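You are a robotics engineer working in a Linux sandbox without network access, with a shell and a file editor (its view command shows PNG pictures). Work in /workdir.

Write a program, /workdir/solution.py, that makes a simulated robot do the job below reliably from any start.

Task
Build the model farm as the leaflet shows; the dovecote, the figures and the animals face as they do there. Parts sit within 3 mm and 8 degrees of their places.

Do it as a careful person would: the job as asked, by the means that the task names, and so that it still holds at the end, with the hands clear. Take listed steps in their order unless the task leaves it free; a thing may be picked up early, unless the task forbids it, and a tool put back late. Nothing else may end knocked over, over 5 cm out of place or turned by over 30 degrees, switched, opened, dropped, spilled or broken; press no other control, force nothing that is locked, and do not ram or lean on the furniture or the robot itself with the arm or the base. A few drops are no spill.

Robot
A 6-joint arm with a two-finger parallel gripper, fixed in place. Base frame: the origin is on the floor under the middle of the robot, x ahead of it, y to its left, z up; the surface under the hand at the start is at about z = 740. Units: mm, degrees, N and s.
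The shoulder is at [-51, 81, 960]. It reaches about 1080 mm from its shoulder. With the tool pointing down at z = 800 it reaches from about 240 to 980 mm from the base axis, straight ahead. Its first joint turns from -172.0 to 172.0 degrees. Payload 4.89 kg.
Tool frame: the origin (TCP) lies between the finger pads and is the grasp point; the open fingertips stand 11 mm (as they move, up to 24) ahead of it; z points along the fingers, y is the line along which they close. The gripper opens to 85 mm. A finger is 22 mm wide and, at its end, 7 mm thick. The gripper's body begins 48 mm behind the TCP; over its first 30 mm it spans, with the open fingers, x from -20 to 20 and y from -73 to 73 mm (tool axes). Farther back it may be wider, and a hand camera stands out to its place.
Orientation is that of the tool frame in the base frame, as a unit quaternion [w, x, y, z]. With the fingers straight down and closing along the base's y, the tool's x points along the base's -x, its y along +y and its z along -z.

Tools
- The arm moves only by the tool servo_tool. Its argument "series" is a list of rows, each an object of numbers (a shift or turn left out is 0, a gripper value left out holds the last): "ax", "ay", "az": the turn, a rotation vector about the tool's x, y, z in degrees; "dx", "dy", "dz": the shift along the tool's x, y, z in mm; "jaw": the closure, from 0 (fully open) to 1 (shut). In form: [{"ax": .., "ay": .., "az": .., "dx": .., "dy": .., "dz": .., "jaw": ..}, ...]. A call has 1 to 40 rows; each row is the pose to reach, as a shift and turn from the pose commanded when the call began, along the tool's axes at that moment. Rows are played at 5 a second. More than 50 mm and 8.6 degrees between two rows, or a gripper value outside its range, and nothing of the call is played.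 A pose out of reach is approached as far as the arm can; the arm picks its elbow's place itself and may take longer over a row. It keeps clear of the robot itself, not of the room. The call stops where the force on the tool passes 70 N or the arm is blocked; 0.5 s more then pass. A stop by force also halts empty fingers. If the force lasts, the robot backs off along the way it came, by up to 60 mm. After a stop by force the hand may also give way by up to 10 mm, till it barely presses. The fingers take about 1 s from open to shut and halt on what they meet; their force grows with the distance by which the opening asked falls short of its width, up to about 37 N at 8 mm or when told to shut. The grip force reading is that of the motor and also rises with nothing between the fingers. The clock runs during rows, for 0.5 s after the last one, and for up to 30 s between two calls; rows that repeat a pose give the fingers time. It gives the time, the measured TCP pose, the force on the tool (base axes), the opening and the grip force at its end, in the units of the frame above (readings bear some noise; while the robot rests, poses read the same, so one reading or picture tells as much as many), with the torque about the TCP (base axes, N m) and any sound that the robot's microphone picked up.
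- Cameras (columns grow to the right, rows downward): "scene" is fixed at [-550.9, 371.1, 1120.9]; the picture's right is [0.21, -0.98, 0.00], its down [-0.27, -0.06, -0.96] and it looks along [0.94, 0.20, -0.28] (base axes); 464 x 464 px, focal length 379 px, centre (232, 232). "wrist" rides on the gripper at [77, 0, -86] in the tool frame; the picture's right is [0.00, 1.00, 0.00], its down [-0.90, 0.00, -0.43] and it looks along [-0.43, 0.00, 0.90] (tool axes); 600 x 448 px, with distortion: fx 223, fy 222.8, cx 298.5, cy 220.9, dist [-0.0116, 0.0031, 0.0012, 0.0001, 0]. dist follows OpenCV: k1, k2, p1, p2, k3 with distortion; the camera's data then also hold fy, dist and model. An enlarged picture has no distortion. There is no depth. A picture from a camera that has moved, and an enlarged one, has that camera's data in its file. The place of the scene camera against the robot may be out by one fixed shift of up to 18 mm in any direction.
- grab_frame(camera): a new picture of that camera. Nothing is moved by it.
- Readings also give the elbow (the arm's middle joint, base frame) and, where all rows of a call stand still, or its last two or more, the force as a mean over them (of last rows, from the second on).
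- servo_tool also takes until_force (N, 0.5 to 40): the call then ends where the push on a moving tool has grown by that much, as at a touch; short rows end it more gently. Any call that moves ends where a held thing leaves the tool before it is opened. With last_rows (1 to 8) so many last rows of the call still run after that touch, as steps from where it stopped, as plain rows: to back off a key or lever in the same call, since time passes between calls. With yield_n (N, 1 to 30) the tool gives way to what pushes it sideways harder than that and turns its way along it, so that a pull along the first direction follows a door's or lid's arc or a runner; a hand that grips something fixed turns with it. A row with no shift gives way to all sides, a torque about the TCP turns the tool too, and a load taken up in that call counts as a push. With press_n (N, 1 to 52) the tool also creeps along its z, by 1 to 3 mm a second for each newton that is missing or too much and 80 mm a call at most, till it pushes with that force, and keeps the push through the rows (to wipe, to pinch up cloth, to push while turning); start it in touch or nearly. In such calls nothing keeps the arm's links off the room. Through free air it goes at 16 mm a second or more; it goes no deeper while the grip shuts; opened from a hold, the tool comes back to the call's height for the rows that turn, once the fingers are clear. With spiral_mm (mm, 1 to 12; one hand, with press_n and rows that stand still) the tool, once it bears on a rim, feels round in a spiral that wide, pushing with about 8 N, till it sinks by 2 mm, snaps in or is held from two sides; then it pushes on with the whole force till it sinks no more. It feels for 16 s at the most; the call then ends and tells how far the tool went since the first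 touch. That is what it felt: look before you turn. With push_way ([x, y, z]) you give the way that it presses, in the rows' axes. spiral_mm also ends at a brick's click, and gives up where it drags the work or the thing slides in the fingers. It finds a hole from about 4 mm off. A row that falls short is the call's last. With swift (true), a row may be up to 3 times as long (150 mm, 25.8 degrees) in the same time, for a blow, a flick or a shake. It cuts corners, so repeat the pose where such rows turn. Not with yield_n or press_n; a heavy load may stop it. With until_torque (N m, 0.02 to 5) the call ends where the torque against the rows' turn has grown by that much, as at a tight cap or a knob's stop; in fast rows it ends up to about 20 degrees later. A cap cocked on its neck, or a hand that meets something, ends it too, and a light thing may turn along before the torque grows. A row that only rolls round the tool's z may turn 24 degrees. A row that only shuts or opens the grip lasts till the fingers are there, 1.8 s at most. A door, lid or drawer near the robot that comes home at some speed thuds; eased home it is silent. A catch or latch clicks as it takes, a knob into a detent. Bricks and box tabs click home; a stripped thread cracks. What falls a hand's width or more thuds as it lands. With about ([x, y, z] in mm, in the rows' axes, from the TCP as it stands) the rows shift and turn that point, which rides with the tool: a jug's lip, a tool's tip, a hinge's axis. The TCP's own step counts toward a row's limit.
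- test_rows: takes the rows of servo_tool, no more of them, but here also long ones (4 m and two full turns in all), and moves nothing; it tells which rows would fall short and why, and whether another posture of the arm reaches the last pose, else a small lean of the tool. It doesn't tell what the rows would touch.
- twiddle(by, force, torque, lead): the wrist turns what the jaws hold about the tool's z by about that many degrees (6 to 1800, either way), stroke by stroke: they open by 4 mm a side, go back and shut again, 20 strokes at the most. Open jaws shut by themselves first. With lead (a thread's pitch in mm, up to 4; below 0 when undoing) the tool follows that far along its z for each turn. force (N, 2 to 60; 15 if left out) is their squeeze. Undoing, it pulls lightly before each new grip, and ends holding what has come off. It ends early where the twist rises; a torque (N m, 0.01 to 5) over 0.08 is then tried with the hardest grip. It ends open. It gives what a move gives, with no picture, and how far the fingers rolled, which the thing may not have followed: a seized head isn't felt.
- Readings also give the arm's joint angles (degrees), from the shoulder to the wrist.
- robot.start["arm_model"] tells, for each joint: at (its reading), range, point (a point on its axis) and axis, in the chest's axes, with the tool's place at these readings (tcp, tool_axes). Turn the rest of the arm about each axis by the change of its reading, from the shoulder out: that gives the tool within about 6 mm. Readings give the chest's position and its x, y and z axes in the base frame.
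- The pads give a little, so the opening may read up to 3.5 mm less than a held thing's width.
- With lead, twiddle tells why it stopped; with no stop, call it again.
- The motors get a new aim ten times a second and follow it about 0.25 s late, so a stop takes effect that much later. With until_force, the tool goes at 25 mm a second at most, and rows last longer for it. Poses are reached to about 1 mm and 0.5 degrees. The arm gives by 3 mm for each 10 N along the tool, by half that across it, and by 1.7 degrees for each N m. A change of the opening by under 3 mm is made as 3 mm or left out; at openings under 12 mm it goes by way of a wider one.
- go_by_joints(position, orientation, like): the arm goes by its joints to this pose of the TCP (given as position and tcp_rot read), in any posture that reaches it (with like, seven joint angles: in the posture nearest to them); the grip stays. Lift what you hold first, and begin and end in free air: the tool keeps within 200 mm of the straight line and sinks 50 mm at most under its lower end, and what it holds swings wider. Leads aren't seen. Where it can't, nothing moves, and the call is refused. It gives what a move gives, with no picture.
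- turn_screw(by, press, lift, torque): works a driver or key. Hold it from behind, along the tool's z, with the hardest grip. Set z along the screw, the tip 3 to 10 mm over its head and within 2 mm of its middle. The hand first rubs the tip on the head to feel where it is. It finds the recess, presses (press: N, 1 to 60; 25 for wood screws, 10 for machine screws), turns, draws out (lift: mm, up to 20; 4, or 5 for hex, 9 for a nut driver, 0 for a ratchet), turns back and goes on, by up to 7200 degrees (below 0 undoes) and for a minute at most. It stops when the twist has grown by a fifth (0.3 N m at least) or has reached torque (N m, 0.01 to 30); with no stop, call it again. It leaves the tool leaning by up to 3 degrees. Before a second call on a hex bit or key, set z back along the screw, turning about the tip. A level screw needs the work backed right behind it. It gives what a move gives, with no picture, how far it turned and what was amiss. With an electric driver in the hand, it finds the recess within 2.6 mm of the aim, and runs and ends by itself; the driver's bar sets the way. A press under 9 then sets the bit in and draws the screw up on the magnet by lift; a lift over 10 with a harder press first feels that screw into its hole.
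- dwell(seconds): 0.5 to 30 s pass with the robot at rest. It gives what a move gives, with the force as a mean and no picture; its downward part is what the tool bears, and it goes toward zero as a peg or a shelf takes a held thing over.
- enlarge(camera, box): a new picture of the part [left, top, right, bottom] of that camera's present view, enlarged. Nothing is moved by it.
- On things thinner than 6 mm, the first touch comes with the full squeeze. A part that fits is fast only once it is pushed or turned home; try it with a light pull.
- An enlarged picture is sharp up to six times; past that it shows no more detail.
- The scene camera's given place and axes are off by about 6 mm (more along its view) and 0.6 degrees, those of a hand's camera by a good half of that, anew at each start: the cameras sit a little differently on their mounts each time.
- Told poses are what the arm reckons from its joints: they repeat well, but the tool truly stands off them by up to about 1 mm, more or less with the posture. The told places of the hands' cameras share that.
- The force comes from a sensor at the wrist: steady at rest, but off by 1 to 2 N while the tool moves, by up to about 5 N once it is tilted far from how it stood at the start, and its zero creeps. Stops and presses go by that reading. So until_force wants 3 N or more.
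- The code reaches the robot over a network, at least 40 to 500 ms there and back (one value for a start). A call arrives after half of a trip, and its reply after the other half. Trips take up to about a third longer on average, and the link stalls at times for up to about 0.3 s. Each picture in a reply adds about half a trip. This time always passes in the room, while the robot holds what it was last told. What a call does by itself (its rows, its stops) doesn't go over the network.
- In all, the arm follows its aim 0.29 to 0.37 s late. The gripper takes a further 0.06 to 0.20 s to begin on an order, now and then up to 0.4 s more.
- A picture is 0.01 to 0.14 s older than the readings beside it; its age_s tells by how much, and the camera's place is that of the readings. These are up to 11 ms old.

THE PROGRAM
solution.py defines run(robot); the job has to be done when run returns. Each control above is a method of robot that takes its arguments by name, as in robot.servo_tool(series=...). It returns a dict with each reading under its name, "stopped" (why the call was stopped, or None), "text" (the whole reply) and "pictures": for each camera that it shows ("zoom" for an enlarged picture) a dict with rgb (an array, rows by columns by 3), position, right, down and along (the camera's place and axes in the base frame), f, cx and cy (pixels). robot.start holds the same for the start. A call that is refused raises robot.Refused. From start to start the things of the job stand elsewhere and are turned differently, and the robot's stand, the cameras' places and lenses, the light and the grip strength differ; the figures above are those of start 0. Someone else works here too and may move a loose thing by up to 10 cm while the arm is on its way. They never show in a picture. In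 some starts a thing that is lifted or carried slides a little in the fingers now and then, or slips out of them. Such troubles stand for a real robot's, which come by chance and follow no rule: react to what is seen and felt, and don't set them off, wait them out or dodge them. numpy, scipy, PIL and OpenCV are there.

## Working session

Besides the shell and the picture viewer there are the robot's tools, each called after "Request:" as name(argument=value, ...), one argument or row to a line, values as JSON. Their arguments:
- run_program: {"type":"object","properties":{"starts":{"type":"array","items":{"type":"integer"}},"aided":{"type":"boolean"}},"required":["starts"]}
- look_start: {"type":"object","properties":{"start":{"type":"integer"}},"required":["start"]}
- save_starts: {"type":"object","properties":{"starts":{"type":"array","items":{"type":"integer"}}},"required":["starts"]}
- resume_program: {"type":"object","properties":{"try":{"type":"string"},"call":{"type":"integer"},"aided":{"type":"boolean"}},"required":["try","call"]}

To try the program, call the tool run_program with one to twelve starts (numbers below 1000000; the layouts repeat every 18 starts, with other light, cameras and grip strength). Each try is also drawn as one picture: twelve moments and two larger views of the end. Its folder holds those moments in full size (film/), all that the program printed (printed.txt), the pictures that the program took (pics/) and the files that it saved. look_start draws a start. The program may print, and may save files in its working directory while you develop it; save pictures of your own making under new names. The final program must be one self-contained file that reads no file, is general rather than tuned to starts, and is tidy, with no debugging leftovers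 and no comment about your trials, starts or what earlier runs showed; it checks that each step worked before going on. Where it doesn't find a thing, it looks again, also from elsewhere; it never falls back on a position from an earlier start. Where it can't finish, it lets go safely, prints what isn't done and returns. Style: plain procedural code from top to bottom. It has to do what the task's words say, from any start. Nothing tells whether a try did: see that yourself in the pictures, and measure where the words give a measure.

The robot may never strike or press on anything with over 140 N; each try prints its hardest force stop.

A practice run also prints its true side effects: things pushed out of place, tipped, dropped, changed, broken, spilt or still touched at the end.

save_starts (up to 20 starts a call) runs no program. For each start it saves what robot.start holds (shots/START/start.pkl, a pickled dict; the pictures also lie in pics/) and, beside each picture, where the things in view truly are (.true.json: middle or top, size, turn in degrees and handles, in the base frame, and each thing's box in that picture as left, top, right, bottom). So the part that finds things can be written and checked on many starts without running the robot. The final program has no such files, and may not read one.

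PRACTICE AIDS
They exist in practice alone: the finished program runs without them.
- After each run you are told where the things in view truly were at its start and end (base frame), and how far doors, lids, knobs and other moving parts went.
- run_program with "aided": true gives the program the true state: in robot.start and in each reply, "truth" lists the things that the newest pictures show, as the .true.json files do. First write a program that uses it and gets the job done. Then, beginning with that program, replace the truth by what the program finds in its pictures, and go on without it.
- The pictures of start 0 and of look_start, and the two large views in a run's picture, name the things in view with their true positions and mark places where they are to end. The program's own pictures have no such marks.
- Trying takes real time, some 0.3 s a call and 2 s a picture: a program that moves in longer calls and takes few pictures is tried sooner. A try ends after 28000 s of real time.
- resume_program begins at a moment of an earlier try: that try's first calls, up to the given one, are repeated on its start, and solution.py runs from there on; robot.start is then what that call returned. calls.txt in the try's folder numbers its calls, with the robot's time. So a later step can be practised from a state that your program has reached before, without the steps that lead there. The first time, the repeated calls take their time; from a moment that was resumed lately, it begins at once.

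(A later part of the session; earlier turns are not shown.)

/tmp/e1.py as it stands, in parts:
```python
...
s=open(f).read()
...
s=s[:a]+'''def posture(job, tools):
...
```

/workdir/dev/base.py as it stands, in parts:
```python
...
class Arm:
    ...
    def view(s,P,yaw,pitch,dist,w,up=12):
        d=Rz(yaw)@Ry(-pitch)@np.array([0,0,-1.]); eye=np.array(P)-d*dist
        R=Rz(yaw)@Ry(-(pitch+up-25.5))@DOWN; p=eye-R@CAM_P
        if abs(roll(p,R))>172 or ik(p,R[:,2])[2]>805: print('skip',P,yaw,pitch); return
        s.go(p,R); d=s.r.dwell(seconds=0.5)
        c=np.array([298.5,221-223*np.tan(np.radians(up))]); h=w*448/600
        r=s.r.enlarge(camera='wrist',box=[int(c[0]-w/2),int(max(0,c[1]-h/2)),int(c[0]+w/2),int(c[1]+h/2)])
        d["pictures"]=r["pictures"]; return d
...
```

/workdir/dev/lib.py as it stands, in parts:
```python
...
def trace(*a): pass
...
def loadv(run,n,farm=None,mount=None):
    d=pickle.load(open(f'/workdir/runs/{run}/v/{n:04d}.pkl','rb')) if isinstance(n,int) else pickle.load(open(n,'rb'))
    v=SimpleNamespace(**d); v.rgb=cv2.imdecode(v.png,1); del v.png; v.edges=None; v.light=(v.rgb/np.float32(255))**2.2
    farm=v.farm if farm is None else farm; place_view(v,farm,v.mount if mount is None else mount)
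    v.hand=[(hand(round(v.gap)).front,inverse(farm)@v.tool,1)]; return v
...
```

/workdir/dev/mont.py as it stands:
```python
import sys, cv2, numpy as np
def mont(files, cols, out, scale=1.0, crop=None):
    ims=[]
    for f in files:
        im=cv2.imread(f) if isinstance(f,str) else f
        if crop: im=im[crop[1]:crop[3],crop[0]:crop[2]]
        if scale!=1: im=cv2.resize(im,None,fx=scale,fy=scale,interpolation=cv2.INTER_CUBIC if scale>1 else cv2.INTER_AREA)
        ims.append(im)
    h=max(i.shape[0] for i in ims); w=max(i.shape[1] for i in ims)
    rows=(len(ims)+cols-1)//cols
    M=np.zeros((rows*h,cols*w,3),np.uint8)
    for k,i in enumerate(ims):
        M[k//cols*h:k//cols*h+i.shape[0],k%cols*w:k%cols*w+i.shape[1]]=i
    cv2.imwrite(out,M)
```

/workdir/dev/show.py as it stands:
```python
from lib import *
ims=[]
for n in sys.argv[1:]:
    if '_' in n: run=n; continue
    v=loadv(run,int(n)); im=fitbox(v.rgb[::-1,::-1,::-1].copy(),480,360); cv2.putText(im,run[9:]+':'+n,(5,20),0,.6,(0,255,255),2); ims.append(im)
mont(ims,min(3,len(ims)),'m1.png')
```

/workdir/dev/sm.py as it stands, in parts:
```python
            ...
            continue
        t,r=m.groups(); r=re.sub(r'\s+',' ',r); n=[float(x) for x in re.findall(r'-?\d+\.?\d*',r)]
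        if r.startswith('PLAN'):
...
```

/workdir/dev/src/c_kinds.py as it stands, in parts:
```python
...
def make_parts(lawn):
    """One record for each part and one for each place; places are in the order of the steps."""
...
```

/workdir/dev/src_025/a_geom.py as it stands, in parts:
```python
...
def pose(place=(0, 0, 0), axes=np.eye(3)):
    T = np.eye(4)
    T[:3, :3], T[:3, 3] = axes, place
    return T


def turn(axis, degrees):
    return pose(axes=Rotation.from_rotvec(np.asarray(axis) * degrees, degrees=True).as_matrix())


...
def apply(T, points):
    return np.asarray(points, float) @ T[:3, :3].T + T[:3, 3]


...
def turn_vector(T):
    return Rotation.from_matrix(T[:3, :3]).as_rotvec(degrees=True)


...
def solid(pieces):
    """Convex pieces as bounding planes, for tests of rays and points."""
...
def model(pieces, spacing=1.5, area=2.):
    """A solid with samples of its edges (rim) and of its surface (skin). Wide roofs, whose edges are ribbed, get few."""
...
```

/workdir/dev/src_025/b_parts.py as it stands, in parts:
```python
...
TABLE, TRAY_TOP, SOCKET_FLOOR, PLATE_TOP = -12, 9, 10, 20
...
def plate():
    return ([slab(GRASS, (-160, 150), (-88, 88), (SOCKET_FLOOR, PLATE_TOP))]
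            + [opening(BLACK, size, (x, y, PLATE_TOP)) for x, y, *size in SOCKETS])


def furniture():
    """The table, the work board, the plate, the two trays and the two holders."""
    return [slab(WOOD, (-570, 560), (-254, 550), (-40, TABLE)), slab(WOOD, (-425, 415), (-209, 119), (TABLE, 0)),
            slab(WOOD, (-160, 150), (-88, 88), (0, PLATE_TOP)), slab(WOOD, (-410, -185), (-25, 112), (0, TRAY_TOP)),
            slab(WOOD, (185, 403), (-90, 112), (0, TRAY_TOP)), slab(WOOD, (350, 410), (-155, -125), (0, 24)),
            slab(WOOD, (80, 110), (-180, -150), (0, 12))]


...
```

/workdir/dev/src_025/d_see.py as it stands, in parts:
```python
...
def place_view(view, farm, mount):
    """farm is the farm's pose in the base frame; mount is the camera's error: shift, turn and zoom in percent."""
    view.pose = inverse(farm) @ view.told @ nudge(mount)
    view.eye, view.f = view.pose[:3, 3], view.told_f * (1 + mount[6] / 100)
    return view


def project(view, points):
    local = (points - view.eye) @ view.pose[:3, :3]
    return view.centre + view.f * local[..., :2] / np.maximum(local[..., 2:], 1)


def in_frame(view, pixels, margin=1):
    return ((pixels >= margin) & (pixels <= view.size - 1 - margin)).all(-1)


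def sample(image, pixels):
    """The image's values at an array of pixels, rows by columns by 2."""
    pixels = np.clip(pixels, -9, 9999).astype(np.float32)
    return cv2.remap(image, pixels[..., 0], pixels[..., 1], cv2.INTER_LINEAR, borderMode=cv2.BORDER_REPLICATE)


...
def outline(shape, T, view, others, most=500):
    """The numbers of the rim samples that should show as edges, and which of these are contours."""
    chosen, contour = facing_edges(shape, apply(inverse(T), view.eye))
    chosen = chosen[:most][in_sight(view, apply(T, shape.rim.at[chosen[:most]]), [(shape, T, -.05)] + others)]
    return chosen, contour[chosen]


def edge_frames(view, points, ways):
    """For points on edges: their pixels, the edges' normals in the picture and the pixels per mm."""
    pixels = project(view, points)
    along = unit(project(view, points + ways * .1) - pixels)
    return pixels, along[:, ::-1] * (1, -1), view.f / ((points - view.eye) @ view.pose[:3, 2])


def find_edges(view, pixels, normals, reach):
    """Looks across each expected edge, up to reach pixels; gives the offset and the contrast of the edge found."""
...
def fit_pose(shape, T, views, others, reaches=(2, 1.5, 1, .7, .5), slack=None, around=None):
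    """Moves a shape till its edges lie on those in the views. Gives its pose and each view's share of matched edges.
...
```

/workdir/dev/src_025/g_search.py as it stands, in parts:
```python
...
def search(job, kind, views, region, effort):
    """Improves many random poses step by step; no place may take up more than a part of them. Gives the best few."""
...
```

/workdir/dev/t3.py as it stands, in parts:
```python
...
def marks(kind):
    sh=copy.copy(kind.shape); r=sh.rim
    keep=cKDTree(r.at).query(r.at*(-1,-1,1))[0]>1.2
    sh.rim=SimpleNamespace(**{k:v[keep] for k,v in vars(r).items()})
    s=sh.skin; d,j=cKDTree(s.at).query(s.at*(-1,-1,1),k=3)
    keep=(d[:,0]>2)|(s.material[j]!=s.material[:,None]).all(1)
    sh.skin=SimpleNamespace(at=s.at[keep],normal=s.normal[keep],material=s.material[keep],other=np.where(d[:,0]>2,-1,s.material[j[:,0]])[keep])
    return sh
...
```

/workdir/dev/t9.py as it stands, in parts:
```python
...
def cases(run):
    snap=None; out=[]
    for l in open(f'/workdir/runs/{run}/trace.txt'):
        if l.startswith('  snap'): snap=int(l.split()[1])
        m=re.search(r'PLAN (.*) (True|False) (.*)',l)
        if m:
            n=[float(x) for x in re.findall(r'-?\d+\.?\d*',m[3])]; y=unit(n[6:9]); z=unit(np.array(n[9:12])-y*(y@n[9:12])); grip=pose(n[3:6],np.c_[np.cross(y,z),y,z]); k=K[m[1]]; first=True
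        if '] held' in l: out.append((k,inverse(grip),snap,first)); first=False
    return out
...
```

View /workdir/dev/m1.png

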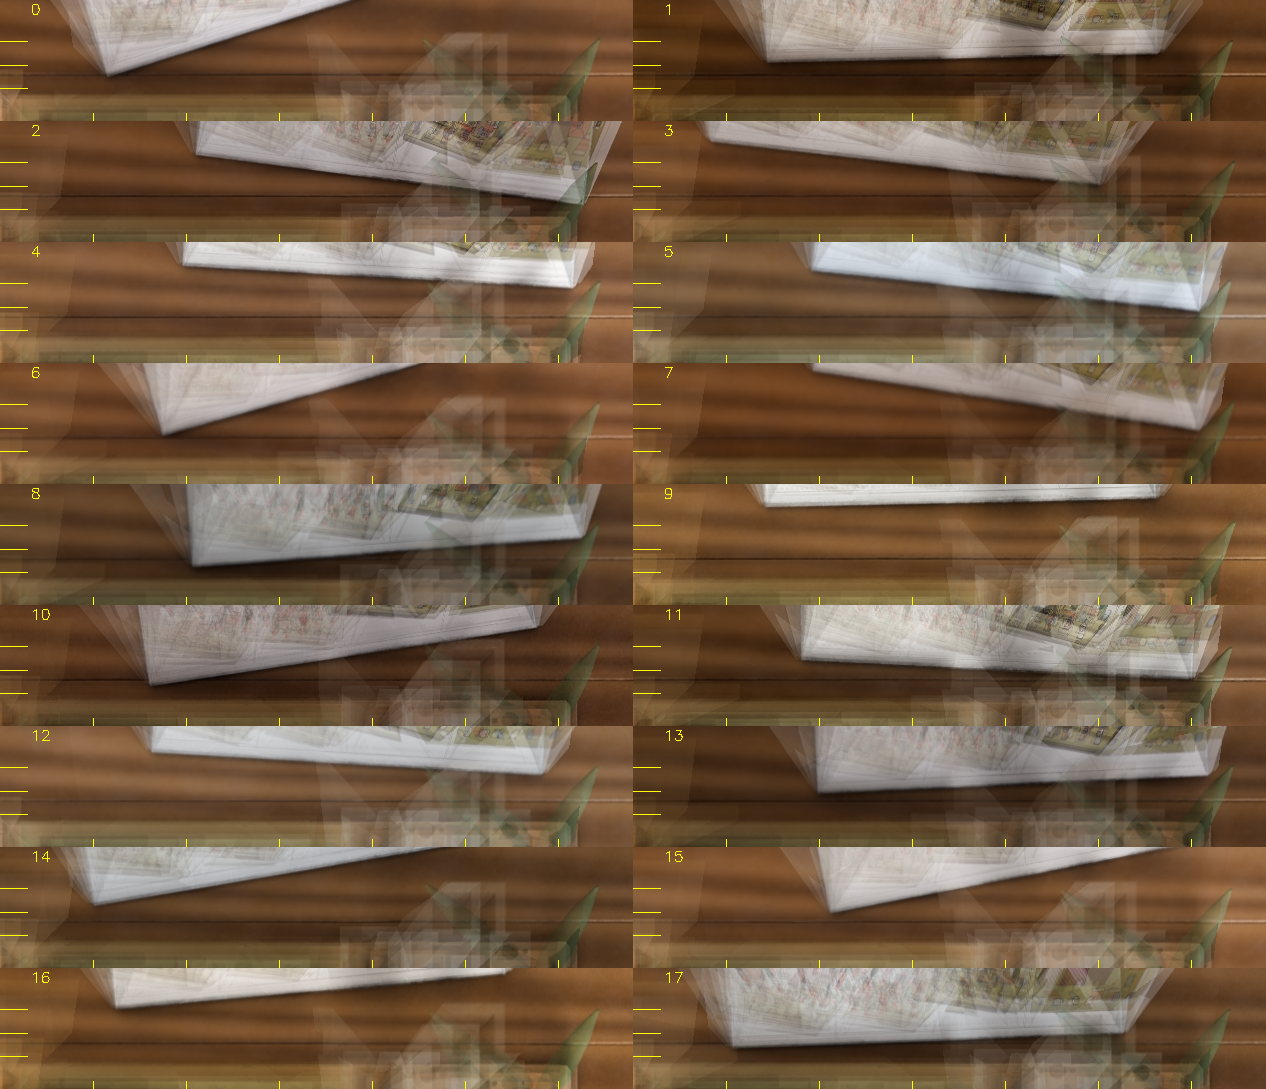

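```bash
cd /workdir/dev && awk '/PLAN donkey/{f=1} /PLAN beam/{f=0} f' ../runs/026_start3602/trace.txt | grep -v "  mv\|review\|plate" | sed 's/HELD.*//; s/real [0-9]* cpu [0-9]*//' | cut -c1-200 | tr '\n' '|' | sed 's/|  snap/ s/g' | tr '|' '\n'; sed -n '/^def donkey/,/^def sheep/p' src/b_parts.py | head -20
```

```text
[384s ] PLAN donkey True 6.49 17 16 [ 5.24  0.   72.53] y [-0. -1. -0.] z [ 0.  0. -1.] from [-220.1    10.37    0.97] to [-75.  25.  10.] s 185
[393s ] there donkey 0.99 [ 0.51  0.43 -0.  ] [-0.01 -0.    0.07]
[400s ] gripped donkey True 17 16.8
[403s ] note DROP [-215.   10.  148.] s 196 s 198 s 200 s 202
[424s ] choose donkey 0.35 [-220.   10.   -0.] t0 y-0; 0.35 [-220.   10.    0.] t0 y180; 0.24 [-219.    8.   -0.] t0 y-90;
[424s ] choose donkey 0.75F [-142.   -1.  101.] t100 y-110; 0.52F [-165.  -12.   74.] t7 y172; 0.47F [-214.    0.   45.] t91 y81; 0.27 [-11.  74. 136.] t156 y-89; 0.36F [-192.  -12.   78.] t97 y-64;
[424s ] PLAN donkey False 26.14 18 16 [13.42 -0.25 34.36] y [0. 1. 0.] z [-0.71  0.   -0.71] from [-141.94   -1.37  101.45] to [   4.54 -137.38    0.  ] s 204
[429s ] there donkey 0.5 [-0.02 -0.38 -0.  ] [-0.   -0.   -0.16] s 206 s 208 s 210 s 212
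[443s ] choose donkey 0.41 [-220.   10.    0.] t0 y0; 0.32 [-220.   11.   -0.] t0 y-179; 0.17 [-220.   11.    0.] t0 y-90;
[443s ] choose donkey 0.65 [-224.    8.   33.] t87 y-11; 0.55 [-228.    7.   34.] t87 y37; 0.50 [-196.    7.   10.] t7 y-3; 0.47 [-197.    6.   11.] t6 y-6; 0.47 [-196.    7.    9.] t9 y0; s 214 s 216 s 218 s 220
[457s ] routes [266, 0] s 222 s 224 s 226 s 228 s 230 s 232 s 234 s 236 s 238 s 240 s 242 s 244 s 246 s 248 s 250 s 252 s 254 s 256 s 258 s 260
[515s ] choose donkey 0.39 [-219.   10.   -0.] t0 y0; 0.33 [-220.   10.    0.] t0 y-180; 0.28 [-76.  24.  10.] t0 y0;
[515s ] choose donkey 0.85 [-227.   12.   28.] t78 y176; 0.67 [-227.   13.   30.] t78 y-178; 0.68F [-228.   12.   32.] t79 y7; 0.60F [-225.   12.   33.] t90 y126; 0.56F [-228.    8.   33.] t80 y38;
[515s ] PLAN donkey False 22.93 17 16 [18.38  0.   39.32] y [0. 1. 0.] z [-0.71  0.   -0.71] from [-227.04   12.05   28.37] to [  -2.62 -135.46    0.  ] s 262
[527s ] there donkey 0.71 [ 0.16  0.63 -0.  ] [ 0.   -0.   -0.05]
[534s ] gripped donkey True 17 17.2 s 269
[546s ] held donkey 0 0.58 0.72 [ 0.01 -0.03  0.  ] [ 0.01 -0.11  0.  ] 
[558s ] PLAN donkey True 8.12 17 16 [16.24  0.   70.73] y [0. 1. 0.] z [ 0.  0. -1.] from [  -2.08 -135.3     0.  ] to [-75.  25.  10.] s 275
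[561s ] there donkey 0.64 [-0.71  0.64 -0.  ] [-0.    0.    0.06]
[568s ] gripped donkey True 17 16.8 s 281
[574s ] held donkey 0 0.79 0.85 [ 0.16  0.06 -0.01] [-0.12  0.86  0.06]  s 283
[576s ] held donkey 0 0.78 0.78 [ 0.06 -0.05  0.02] [0.03 0.13 0.01] 
[576s ] seat [0.99] [-0.22 -0.1  -0.  ] -0.0
[581s ] down 10.51
[583s ] press 8.11
[589s ] down 10.83
[589s ] gauge 0.83 s 291
[592s ] held donkey 3 0.69 0.86 [0.04 0.24 0.09] [-0.33  6.59  0.12]  s 293
[594s ] held donkey 0 0.85 0.85 [-0.01 -0.11  0.01] [ 0.17 -0.1  -0.13] 
[594s ] seat [1.] [-0.1  -0.16 -0.  ] -0.01
[602s ] down 1.05 s 298
[605s ] there donkey 0.65 [-0.09  0.24  0.01] [ 0.12  0.01 -0.13]
def donkey():
    pieces = [box(MOSS, (48, 18, 11.7)), egg(GREY, (-1.8, 0, 36.8), (19.4, 8.6, 8.5)),
              rod(GREY, (11.8, 0, 39.9), (18.3, 0, 50.2), 4.2), egg(BLACK, (22.8, 0, 49.9), (7.1, 4.2, 4.3), 20)]
    for side in (-1, 1):
        pieces += [rod(GREY, (x, side * 4.2, 9), (x, side * 3.9, 32), 2.0) for x in (-14.1, 9.7)]
        pieces += [rod(BLACK, (18.3, side * 2, 52), (17.3, side * 3.5, 60.1), 1.3)]
    return pieces


def sheep():
```

```bash
cd /workdir/dev && python show.py 026_start3602 198 200 262 275 283 298; cat src/d_see.py
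```

```text
# ---------------------------------------------------------------------------------------------------------- pictures

def make_view(picture):
    """A picture with its camera's pose as told (base frame); place_view() puts it into the farm's frame.

    light holds the picture without its gamma: blur does not shift the edges in that.
    """
    rgb = np.ascontiguousarray(picture["rgb"], np.uint8)
    axes = Rotation.from_matrix(np.array([picture["right"], picture["down"], picture["along"]]).T).as_matrix()
    return SimpleNamespace(told=pose(picture["position"], axes), told_f=picture["f"],
                           centre=np.array([picture["cx"], picture["cy"]]) - .5,
                           rgb=rgb, light=(rgb / np.float32(255)) ** 2.2, edges=None, size=np.array(rgb.shape[1::-1]))


def place_view(view, farm, mount):
    """farm is the farm's pose in the base frame; mount is the camera's error: shift, turn and zoom in percent."""
    view.pose = inverse(farm) @ view.told @ nudge(mount)
    view.eye, view.f = view.pose[:3, 3], view.told_f * (1 + mount[6] / 100)
    return view


def project(view, points):
    local = (points - view.eye) @ view.pose[:3, :3]
    return view.centre + view.f * local[..., :2] / np.maximum(local[..., 2:], 1)


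def in_frame(view, pixels, margin=1):
    return ((pixels >= margin) & (pixels <= view.size - 1 - margin)).all(-1)


def sample(image, pixels):
    """The image's values at an array of pixels, rows by columns by 2."""
    pixels = np.clip(pixels, -9, 9999).astype(np.float32)
    return cv2.remap(image, pixels[..., 0], pixels[..., 1], cv2.INTER_LINEAR, borderMode=cv2.BORDER_REPLICATE)


def in_sight(view, points, others):
    """Which points lie in the picture and behind none of the others, given as (shape, pose, swell)."""
    clear = in_frame(view, project(view, points), 3)
    if not clear.any():
        return clear
    middle = points.mean(0)
    extent = np.linalg.norm(points - middle, axis=1).max()
    way = view.eye - middle
    for shape, T, swell in others:
        offset = apply(T, shape.middle) - middle
        aside = offset - way * np.clip(offset @ way / (way @ way), 0, 1)
        if np.linalg.norm(aside) < shape.radius + extent + 3 and clear.any():
            back = inverse(T)
            clear[clear] = ~hidden(shape, apply(back, points[clear]), apply(back, view.eye), swell)
    return clear


def facing_edges(shape, eye):
    """The numbers of the rim samples that make an edge for this eye, and which of all samples are contours."""
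    rim = shape.rim
    left, right = (rim.left * (eye - rim.at)).sum(1), (rim.right * (eye - rim.at)).sum(1)
    return np.flatnonzero((left * right < 0) | (rim.sharp & (left > 0))), left * right < 0


def outline(shape, T, view, others, most=500):
    """The numbers of the rim samples that should show as edges, and which of these are contours."""
    chosen, contour = facing_edges(shape, apply(inverse(T), view.eye))
    chosen = chosen[:most][in_sight(view, apply(T, shape.rim.at[chosen[:most]]), [(shape, T, -.05)] + others)]
    return chosen, contour[chosen]


def edge_frames(view, points, ways):
    """For points on edges: their pixels, the edges' normals in the picture and the pixels per mm."""
    pixels = project(view, points)
    along = unit(project(view, points + ways * .1) - pixels)
    return pixels, along[:, ::-1] * (1, -1), view.f / ((points - view.eye) @ view.pose[:3, 2])


def find_edges(view, pixels, normals, reach):
    """Looks across each expected edge, up to reach pixels; gives the offset and the contrast of the edge found."""
    steps = np.arange(-np.ceil(reach) - 3, np.ceil(reach) + 3.1, .5)
    line = pixels[:, None] + normals[:, None] * steps[:, None]
    sideways = normals[:, None, ::-1] * (1.5, -1.5)
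    light = np.mean([sample(view.light, line + k * sideways) for k in (-1, 0, 1)], axis=0)
    colours = light ** (1 / 2.2)
    slope, contrast = (np.linalg.norm(ndimage.gaussian_filter1d(profile, 1.6, axis=1, order=1, mode="nearest"), axis=2)
                       for profile in (light, colours))
    contrast = 2 * contrast[:, 1:-1] / (colours.mean((1, 2))[:, None] + .1)
    before, here, after = slope[:, :-2], slope[:, 1:-1], slope[:, 2:]
    peaks = (here >= before) & (here > after) & (np.abs(steps[1:-1]) <= reach + .5)
    merit = peaks * np.sqrt(contrast) * np.exp(-(steps[1:-1] / reach) ** 2)
    best = np.arange(len(pixels)), merit.argmax(1)
    curve = np.minimum(before[best] - 2 * here[best] + after[best], -1e-9)
    offset = steps[1:-1][best[1]] + np.clip(.25 * (before[best] - after[best]) / curve, -.25, .25)
    return offset, contrast[best] * peaks[best]


def fit_pose(shape, T, views, others, reaches=(2, 1.5, 1, .7, .5), slack=None, around=None):
    """Moves a shape till its edges lie on those in the views. Gives its pose and each view's share of matched edges.

    reaches are the search ranges of the rounds in mm. slack says how far the shape is expected to lie from T, as
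    shifts and turns along the axes of the pose around.
    """
    around = pose(apply(T, shape.middle)) if around is None else around
    slack = np.array((10, 10, 10, 20, 20, 20) if slack is None else slack, float)
    start, step, shares = inverse(around) @ T, np.zeros(6), []
    for reach in reaches:
        rates, misses, weights, shares = [], [], [], []
        for view in views:
            chosen, contour = outline(shape, T, view, others + view.hand)
            if len(chosen) < 8:
                shares.append(np.nan)
                continue
            points = apply(T, shape.rim.at[chosen])
            pixels, normals, scale = edge_frames(view, points, shape.rim.way[chosen] @ T[:3, :3].T)
            offset, contrast = find_edges(view, pixels, normals, max(1.5, reach * scale.mean()))
            moved = [around @ nudge(step + .01 * e) @ start for e in np.eye(6)]
            rates.append(np.array([((project(view, apply(M, shape.rim.at[chosen])) - pixels) * normals).sum(1) * 100
                                   for M in moved]).T / scale[:, None])
            misses.append(offset / scale)
            trust = np.clip(contrast / .06 - .15, 0, 1)
            weight = np.where(contour, 1, .5) * np.minimum(1, scale.mean() / 3)
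            weights.append(trust * weight)
            hit = np.abs(offset) < np.maximum(1, .45 * scale)
            shares.append(float(np.average(hit * np.minimum(1, trust * 3), weights=weight)))
        if not rates:
            break
        rates, misses, weights = np.vstack(rates), np.concatenate(misses), np.concatenate(weights)
        change = np.zeros(6)
        for width in (reach, .6 * reach, .4 * reach, .35 * reach):
            w = weights / (1 + ((misses - rates @ change) / width) ** 2) ** 2
            change = np.linalg.solve(rates.T @ (rates * w[:, None]) + np.diag(slack ** -2.),
                                     rates.T @ (w * misses) - step / slack ** 2)
        step = step + change
        T = around @ nudge(step) @ start
    return T, np.array(shares)


def mean_share(shares, unseen=.5):
    """The mean over the views that showed the shape, or a stand-in if none did."""
    return np.nanmean(shares) if np.isfinite(shares).any() else unseen
```

View /workdir/dev/m1.png

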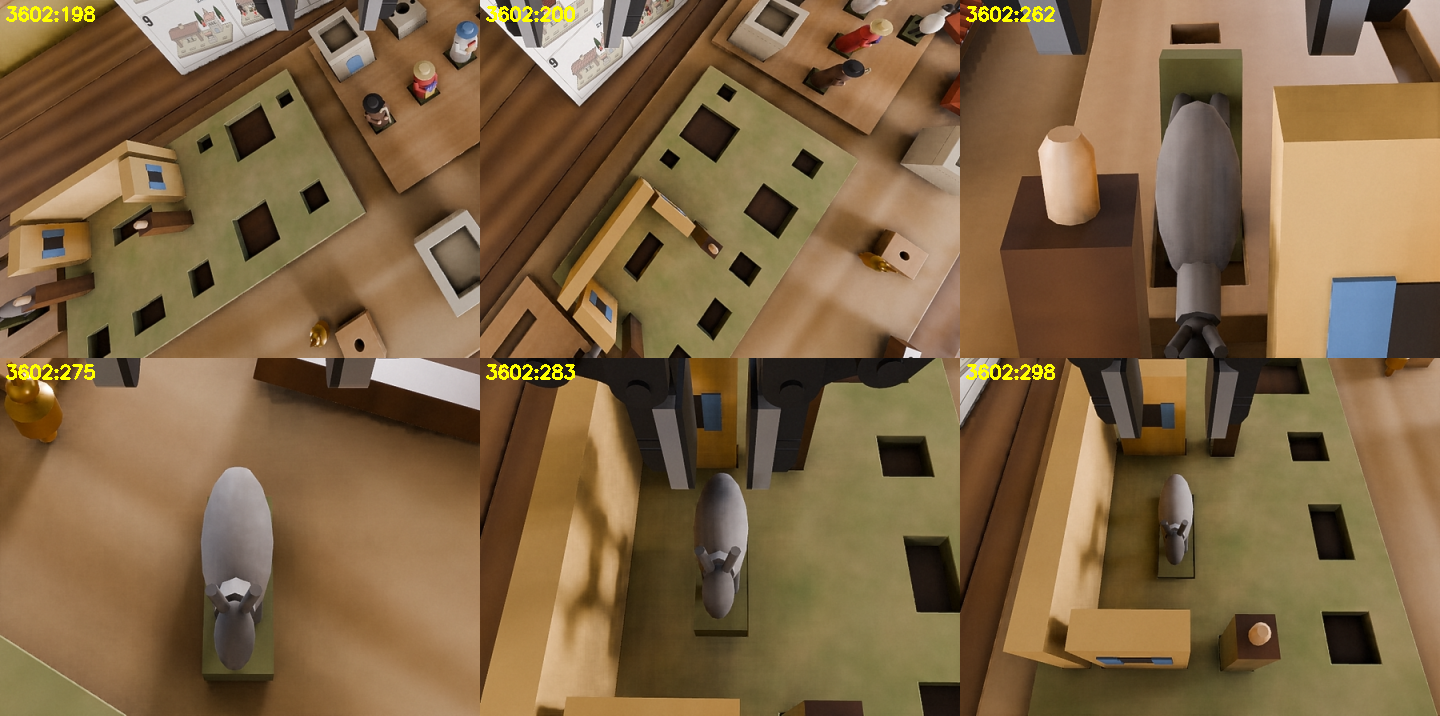

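```bash
cd /workdir/dev && python - <<'E'
import re,glob
rows=[]
for d in sorted(glob.glob('/workdir/runs/02[2-6]*')):
    L=[l for l in open(d+'/trace.txt') if not l.startswith('  ')]
    for i,l in enumerate(L):
        m=re.search(r'\[(\d+)s.*choose ([a-z ]+) (\d\.\d+)(F?) \[(.*?)\] t(\d+)',l)
        if m and float(m[3])>.68 and (m[4] or float(m[3])<.86):
            nxt=next((x for x in L[i+1:] if f'there {m[2]}' in x or (f'choose {m[2]}' in x)),'')
            t=re.search(r'there [a-z ]+ (\d\.\d+)',nxt)
            z=[int(float(x)) for x in m[5].split()]
            if m[4] or (t and float(t[1])<.6): rows.append(f"{d[-4:]}@{m[1]} {m[2]} {m[3]}{m[4]} {z} t{m[6]} T{t[1] if t else '-'}")
print(*rows,sep='\n')
E
cat > t28.py <<'E'
# facing margins in the close-ups before gripping and after letting go
from lib import *
import re
parts,places=make_parts(model(plate(),area=1e4)); K={p.kind.name:p.kind for p in parts}
def margins(kind,T,view,others):
    poses=[T@turn(Z,y) for y in (0,90,180,270)]; m=np.zeros(4)
    for n,U in enumerate(poses):
        chosen=outline(kind.marks,U,view,others+view.hand)[0]
        if len(chosen)>3:
            rim=kind.marks.rim; p,nn,sc=edge_frames(view,apply(U,rim.at[chosen]),rim.way[chosen]@U[:3,:3].T)
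            o,c=find_edges(view,p,nn,max(1.5,1.2*sc.mean())); m[n]=((np.abs(o)<np.maximum(1,.6*sc))*np.clip(c/.06-.15,0,1)-.3).sum()
    return m
import collections
R=collections.defaultdict(list)
F=[(solid(furniture()),np.eye(4),-.1)]
for d in sys.argv[1:]:
    run=d.split('/')[-1]; placed=[]
    for l in open(d+'/trace.txt'):
        if l.startswith('  snap'): snap=int(l.split()[1])
        m=re.search(r'PLAN (.*) (True|False) (.*)',l)
        if m: n=[float(x) for x in re.findall(r'-?\d+\.?\d*',m[3])]; k=K[m[1]]; fr,to=np.array(n[-6:-3]),np.array(n[-3:]); stage=0
        if '] down' in l: stage=1
        if '] there' in l:
            if stage: placed.append((k.shape,pose(to),.5))
            if k.marks is None: continue
            if not stage and not any(np.linalg.norm(fr[:2]-s)<3 for s in k.slots): continue
            v=loadv(run,snap); oth=F+(placed[:-1] if stage else placed)
            T,sh=fit_pose(k.shape,pose(to if stage else fr),[v],oth,(2.5,1.5,1,.7),(1,1,.5,.5,.5,2))
            mm=margins(k,T,v,oth); R[k.name,stage].append(round(mm[0]-mm[1:].max()))
            if mm[0]<mm[1:].max(): print(run,snap,k.name,stage,mm.round())
for k in sorted(R): print(k,sorted(R[k]))
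E
python t28.py ../runs/02[4-6]*
```

```text
1812@1429 dovecote loft 0.74F [272, 149, 104] t82 T-
1812@1429 beam 0.87F [178, 141, 201] t87 T-
1812@1628 long wall 0.69F [-36, 99, 157] t71 T-
1812@1628 donkey 0.69F [264, 131, 208] t4 T-
1812@1671 long wall 0.72F [-198, 0, 177] t94 T-
3602@424 donkey 0.75F [-142, -1, 101] t100 T0.5
3602@682 barn roof 0.69F [115, 146, 200] t89 T0.4
3611@146 short wall 0.85 [-161, -70, 12] t5 T0.59
3611@400 long wall 0.80F [-120, 104, 142] t89 T0.36
3611@418 long wall 0.84F [-111, 187, 175] t88 T0.52
3614@271 short wall 0.69F [-340, -301, 1] t43 T0.46
3614@376 short wall 0.74F [-340, -301, 1] t43 T0.41
025_start2526 220 dovecote foot 1 [0. 1. 0. 0.]
026_start3602 298 donkey 1 [ 15. -13.  60. -15.]
('donkey', 0) [33, 42, 47, 50, 52, 54, 61, 72]
('donkey', 1) [-45, 27, 28, 37, 40, 41, 42, 43, 47, 47, 50, 50, 51, 54, 58]
('dovecote foot', 0) [0, 0, 0, 0, 0, 0, 0, 0, 0, 0, 0, 0, 0, 0, 0]
('dovecote foot', 1) [-1, 0, 0, 0, 0, 0, 0, 0, 0, 0, 0, 0, 0]
('dovecote loft', 1) [0, 0, 0, 0, 0, 86, 87, 87, 87, 87, 87, 87, 87, 87, 87]
('flower seller', 0) [26, 26, 30, 32, 32, 37, 39, 40, 40, 42, 48]
('flower seller', 1) [28, 31, 34, 39, 40, 43, 43, 43, 43, 49, 52]
('hen keeper', 0) [14, 14, 15, 15, 15, 15, 16, 17, 18, 18, 18]
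('hen keeper', 1) [0, 11, 12, 13, 13, 14, 15, 16, 18, 18, 19]
('sheep', 0) [44, 46, 46, 50, 53, 53, 54, 54, 55, 58]
('sheep', 1) [33, 37, 42, 43, 44, 44, 45, 46, 47, 48, 50]
('shepherd', 0) [15, 18, 20, 23, 28, 29, 29, 30, 31, 35]
('shepherd', 1) [24, 32, 33, 33, 34, 36, 37, 38, 38, 38, 43]
```

```bash
cd /workdir/dev && cat > t29.py <<'E'
from lib import *
def match_leaflet(views):
    x, y = np.meshgrid(np.arange(-200, 520, 2.), np.arange(60, 360, 2.))
    total, seen = 0, 1e-3
    for view in views:
        pixels = project(view, np.dstack([x, y, 0 * x + TABLE]))
        shown = in_frame(view, pixels) & (view.eye[1] < 100)
        total, seen = total + shown * np.log(sample(view.rgb, pixels)[..., 2] + 8.), seen + shown
    white = np.float32(total / seen); white -= np.median(white[seen > .5]); white *= seen > .5
    u, v = np.meshgrid(*[np.arange(-230, 231, 2)] * 2)
    pattern = np.float32(np.where((abs(u) < 210) & (v > 0), 1, -1) * (abs(v) < 10))
    best = -9, None
    for yaw in range(-30, 31):
        turned = cv2.warpAffine(pattern, cv2.getRotationMatrix2D((115, 115), -yaw, 1), (231, 231))
        _, merit, _, (i, j) = cv2.minMaxLoc(cv2.filter2D(white, -1, turned / np.abs(pattern).sum(), borderType=cv2.BORDER_CONSTANT))
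        if merit > best[0]: best = merit, pose((x[j, i], y[j, i], TABLE)) @ turn(Z, yaw)
    return best
if __name__=='__main__':
  ims=[]
  for run in sys.argv[1:]:
    vs=[loadv(run,f) for f in sorted(glob.glob(f'/workdir/runs/{run}/v/*.pkl'))[2:31]]
    for v in vs[:5]: place_view(v,vs[6].farm,vs[6].mount)
    t=time.time(); m,T=match_leaflet(vs); print(run,round(m,2),T[:3,3],turn_vector(T)[2].round(),round(time.time()-t,1))
    if len(ims)<4:
        for lean in (25,35):
            L=T@turn(X,-lean); u,w=np.meshgrid(np.arange(-240,240,1.),np.arange(330,-20,-1.)); P=apply(L,np.dstack([u,0*u,w])); st=[]
            for v in vs:
                if v.eye[1]<100:
                    p=project(v,P); c=sample(v.rgb,p).astype(np.float32); c[~in_frame(v,p)|((P-v.eye)@v.pose[:3,2]<10)]=np.nan; st.append(c)
            ims.append(np.nan_to_num(np.nanmean(st,0)).astype(np.uint8)[...,::-1].copy())
  mont(ims,2,'m1.png')
E
python t29.py $(cd ../runs; ls -d 02[4-6]*) 2>&1 | grep -v Warn | grep -v nanmean
```

```text
024_start1801 0.62 [158. 168. -12.] 1.0 0.3
024_start1805 0.49 [194. 180. -12.] -6.0 0.3
024_start1807 0.52 [202. 190. -12.] -9.0 0.3
024_start1812 0.53 [178. 190. -12.] -3.0 0.3
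024_start1813 0.61 [210. 168. -12.] 3.0 0.3
024_start1817 0.63 [116. 152. -12.] 2.0 0.3
025_start1807 0.51 [194. 192. -12.] -9.0 0.3
025_start2522 0.49 [218. 168. -12.] -7.0 0.3
025_start2523 0.51 [ 94. 184. -12.] -6.0 0.3
025_start2526 0.59 [176. 210. -12.] 15.0 0.3
025_start2534 0.62 [108. 202. -12.] 10.0 0.3
025_start2536 0.59 [132. 206. -12.] 5.0 0.3
026_start3602 0.57 [216. 168. -12.] -7.0 0.3
026_start3604 0.42 [210. 192. -12.] -3.0 0.3
026_start3607 0.51 [198. 190. -12.] -9.0 0.3
026_start3611 0.53 [188. 160. -12.] -3.0 0.3
026_start3614 0.6 [108. 202. -12.] 10.0 0.3
026_start3617 0.74 [116. 152. -12.] 2.0 0.3
```

View /workdir/dev/m1.png

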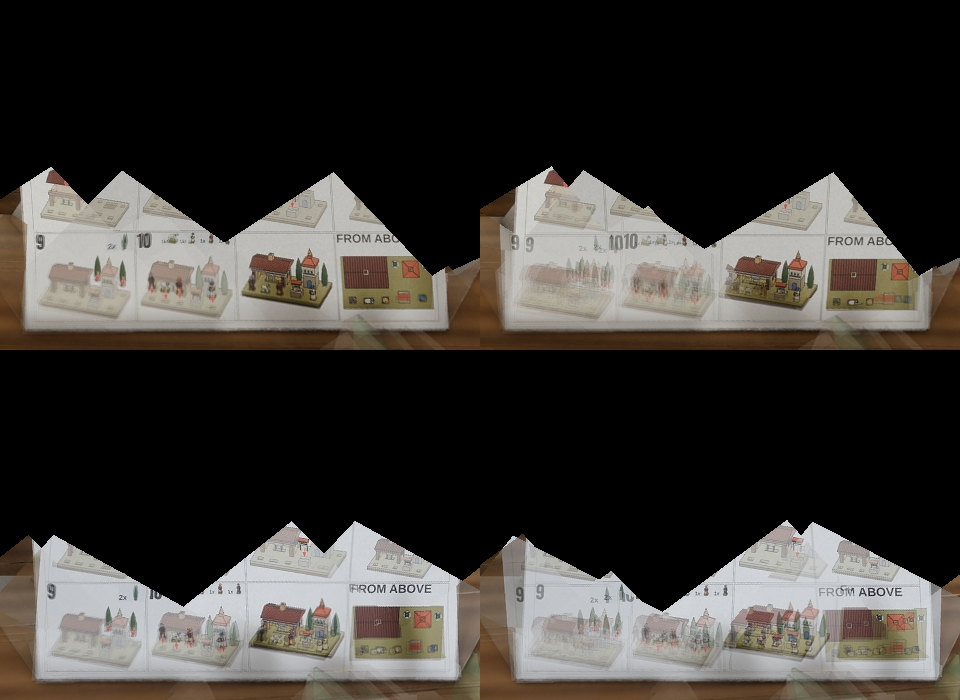

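```bash
cd /workdir/dev && sed -n '/^def finger_tip/,$p' src/b_parts.py; cat t4.py; grep -n "leaflet\|TABLE_AREA" src/*.py | cut -c1-150
```

```text
def finger_tip(gap):
    """How far the fingertips stand ahead of the TCP."""
    return np.sqrt(57.5 ** 2 - (gap / 2 - 5.7) ** 2) - 33.2


@functools.cache
def hand(gap):
    """The hand in the tool's frame, opened by gap. cloud samples all of it; front is what its camera can see of it."""
    h, t = gap / 2, finger_tip(gap)
    elbow = 62 + gap * .14
    sides = [(11, [(h, t), (h + 7.3, t), (h, t - 38), (h + 7.3, t - 38)]),
             (12, [(h + 7, t - 7), (h + 13, t - 7), (h + 32, t - 46), (h + 32, t - 56), (h + 1, t - 50), (h + 1, t - 38)]),
             (19.5, [(h + 1, t - 39), (h + 14, t - 39), (h + 14, t - 48), (h + 1, t - 50), (7, -75), (20, -80)]),
             (14, [(h + 20, t - 46), (h + 32, t - 46), (elbow, -62), (elbow, -100), (20, -100)])]
    pieces = [prism(BLACK, depth, np.multiply(outline, (side, 1))) for depth, outline in sides for side in (-1, 1)]
    pieces += [prism(BLACK, 20, [(-16, -48), (16, -48), (42, -78), (-42, -78)]), lathe(BLACK, [(38, -78), (40, -190)]),
               box(BLACK, (35, 28, 52), (-37.5, 0, -112)), box(BLACK, (42, 14, 33), (55, 0, -125)),
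               hull(BLACK, [(x, y, z) for y in (-14, 14) for x, z in ((64, -76), (87, -62), (98, -88), (73, -106))])]
    shape = solid(pieces)
    shape.front = solid(pieces[:10])
    edges = bare_samples(shape, [edge_samples(h, 4) for h in shape.hulls])
    faces = bare_samples(shape, [face_samples(h, 30) for h in shape.hulls])
    points = np.vstack([edges[:, 1:4], faces[faces[:, 6] > -.7, 1:4]])
    coarse = np.where(points[:, 2:] > t - 25, points // 4, points // 9 + 100)
    points = np.vstack([shape.every, points[np.unique(coarse, axis=0, return_index=True)[1]]])
    shape.cloud = np.vstack([points[points[:, 2] > -130], lathe(BLACK, [(45, z) for z in (-145, -165, -190)])[1],
                             lathe(BLACK, [(r, z) for r in (70, 110, 150) for z in (-195, -290)], sides=12)[1]])
    return shape
import os; os.environ['OMP_NUM_THREADS']=os.environ['OPENBLAS_NUM_THREADS']='1'
from lib import *
import lib
cv2.setNumThreads(1)
for s in map(int,sys.argv[1:]):
    log=open(f'/tmp/s{s}.log','w'); lib.trace=lambda job,*a: print(*a,file=log,flush=True)
    vs=survey(s); job=fakejob(s,vs); t=time.time()
    find_parts(job,vs[6:30],((-550,550),(-250,135)))
    print(s,f'{time.time()-t:.0f}s',against_truth(job,s),flush=True)
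    pickle.dump([p.pose for p in job.parts],open(f'ref/poses{s}.pkl','wb'))
src/a_geom.py:1:"""Builds the model farm of the leaflet.
src/a_geom.py:8:the origin lies on the work board under the middle of the base plate, x runs to the right, y towards the leaflet.
src/b_parts.py:157:def leaflet():
src/b_parts.py:158:    """The room that the leaflet on its stand may take."""
src/c_kinds.py:14:# The leaflet's steps in their order: the shape, its place and the shapes that it is lined up with, if not the plate.
src/g_search.py:75:        for shape, T, _ in covers + view.hand + [(job.leaflet, np.eye(4), 0)]:
src/h_plan.py:5:TABLE_AREA = ((-560, 550), (-254, 135))
src/h_plan.py:219:    return all(low + margin < value < high - margin for value, (low, high) in zip(point, TABLE_AREA))
src/i_work.py:64:    find_parts(job, views, TABLE_AREA, effort)
src/j_run.py:9:                          furniture=solid(furniture()), leaflet=solid(leaflet()), hold=0, held=None,
src/j_run.py:13:    job.ground = raise_heights(np.full(MAP_SIZE, TABLE, np.float32), solid(furniture() + leaflet()), np.eye(4))
src/j_run.py:23:    """Fills the places in the leaflet's order, as long as there is hope."""
```

```bash
cd /workdir/dev && grep -A9 "PLAN canopy" ../runs/026_start3617/trace.txt | sed 's/err.*gap/ gap/' | cut -c1-190; grep -B1 -A3 "left the tool" ../runs/026_start3617/trace.txt | sed 's/err.*gap/ gap/' | cut -c1-150; grep -A12 "note DROP" ../runs/026_start3611/trace.txt | grep -m3 -A6 "DROP" | sed 's/err.*gap/ gap/' | cut -c1-120 | head -8
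```

```text
[641s real 571 cpu 49] PLAN canopy True 16.64 40 16 [ -0.   -25.37  58.03] y [-1. -0. -0.] z [ 0.    0.87 -0.5 ] from [ 120.43 -268.09  -10.18] to [ 50. -48.  28.]
  mv t=648.2 at [ 160.16 -216.86   69.52]  gap 56.3 0.0   
  snap 278
[648s real 575 cpu 49] there canopy 0.98 [ 0.18  0.13 -0.01] [ 0.   -0.   -0.03]
  mv t=651.9 at [ 153.03 -226.27   30.02]  gap 56.3 0.1 {'until_force': 5}  
  mv t=654.0 at [ 153.03 -227.4    27.32]  gap 56.3 0.0 {'until_force': 5}  
  mv t=656.1 at [ 153.03 -227.4    27.52]  gap 39.9 36.1 {'jaw': 0}  
[656s real 580 cpu 49] gripped canopy True 40 39.9
  mv t=658.3 at [ 152.88 -227.68   47.22]  gap 39.9 35.8   
  mv t=660.5 at [ 121.82 -181.95   95.22]  gap 0.0 6.1  stopped in row 7: the held thing left the tool; the commanded pose is now the measured one ['stopped in row 7: the held thing left the
  mv t=658.3 at [ 152.88 -227.68   47.22]  gap 39.9 35.8   
  mv t=660.5 at [ 121.82 -181.95   95.22]  gap 0.0 6.1  stopped in row 7: the held thing left the tool; the commanded pose is now the measured one ['s
  mv t=662.9 at [ 121.82 -181.95   95.22]  gap 52.5 0.0 {'jaw': np.int64(52)}  ['heard: thud']
  mv t=665.6 at [ 128.68 -187.11  139.42]  gap 52.5 0.0   
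  mv t=669.6 at [-212.24  -25.38  235.62]  gap 52.5 0.0   
[127s real 148 cpu 27] note DROP [-229.  -14.  117.]
  mv t=128.5 at [-160.71   24.62  127.98]  gap 20.0 0.1   
  mv t=130.2 at [-160.21   24.13  128.18]  gap 0.0 24.3 {'jaw': 0}  
  mv t=132.0 at [-160.21   24.13  128.18]  gap 24.1 0.1 {'jaw': np.int64(24)}  
  mv t=134.6 at [-160.29   23.49  173.78]  gap 24.1 0.0   
  mv t=136.8 at [-212.86  -26.32  235.88]  gap 24.1 0.0   
  snap 75
--
```

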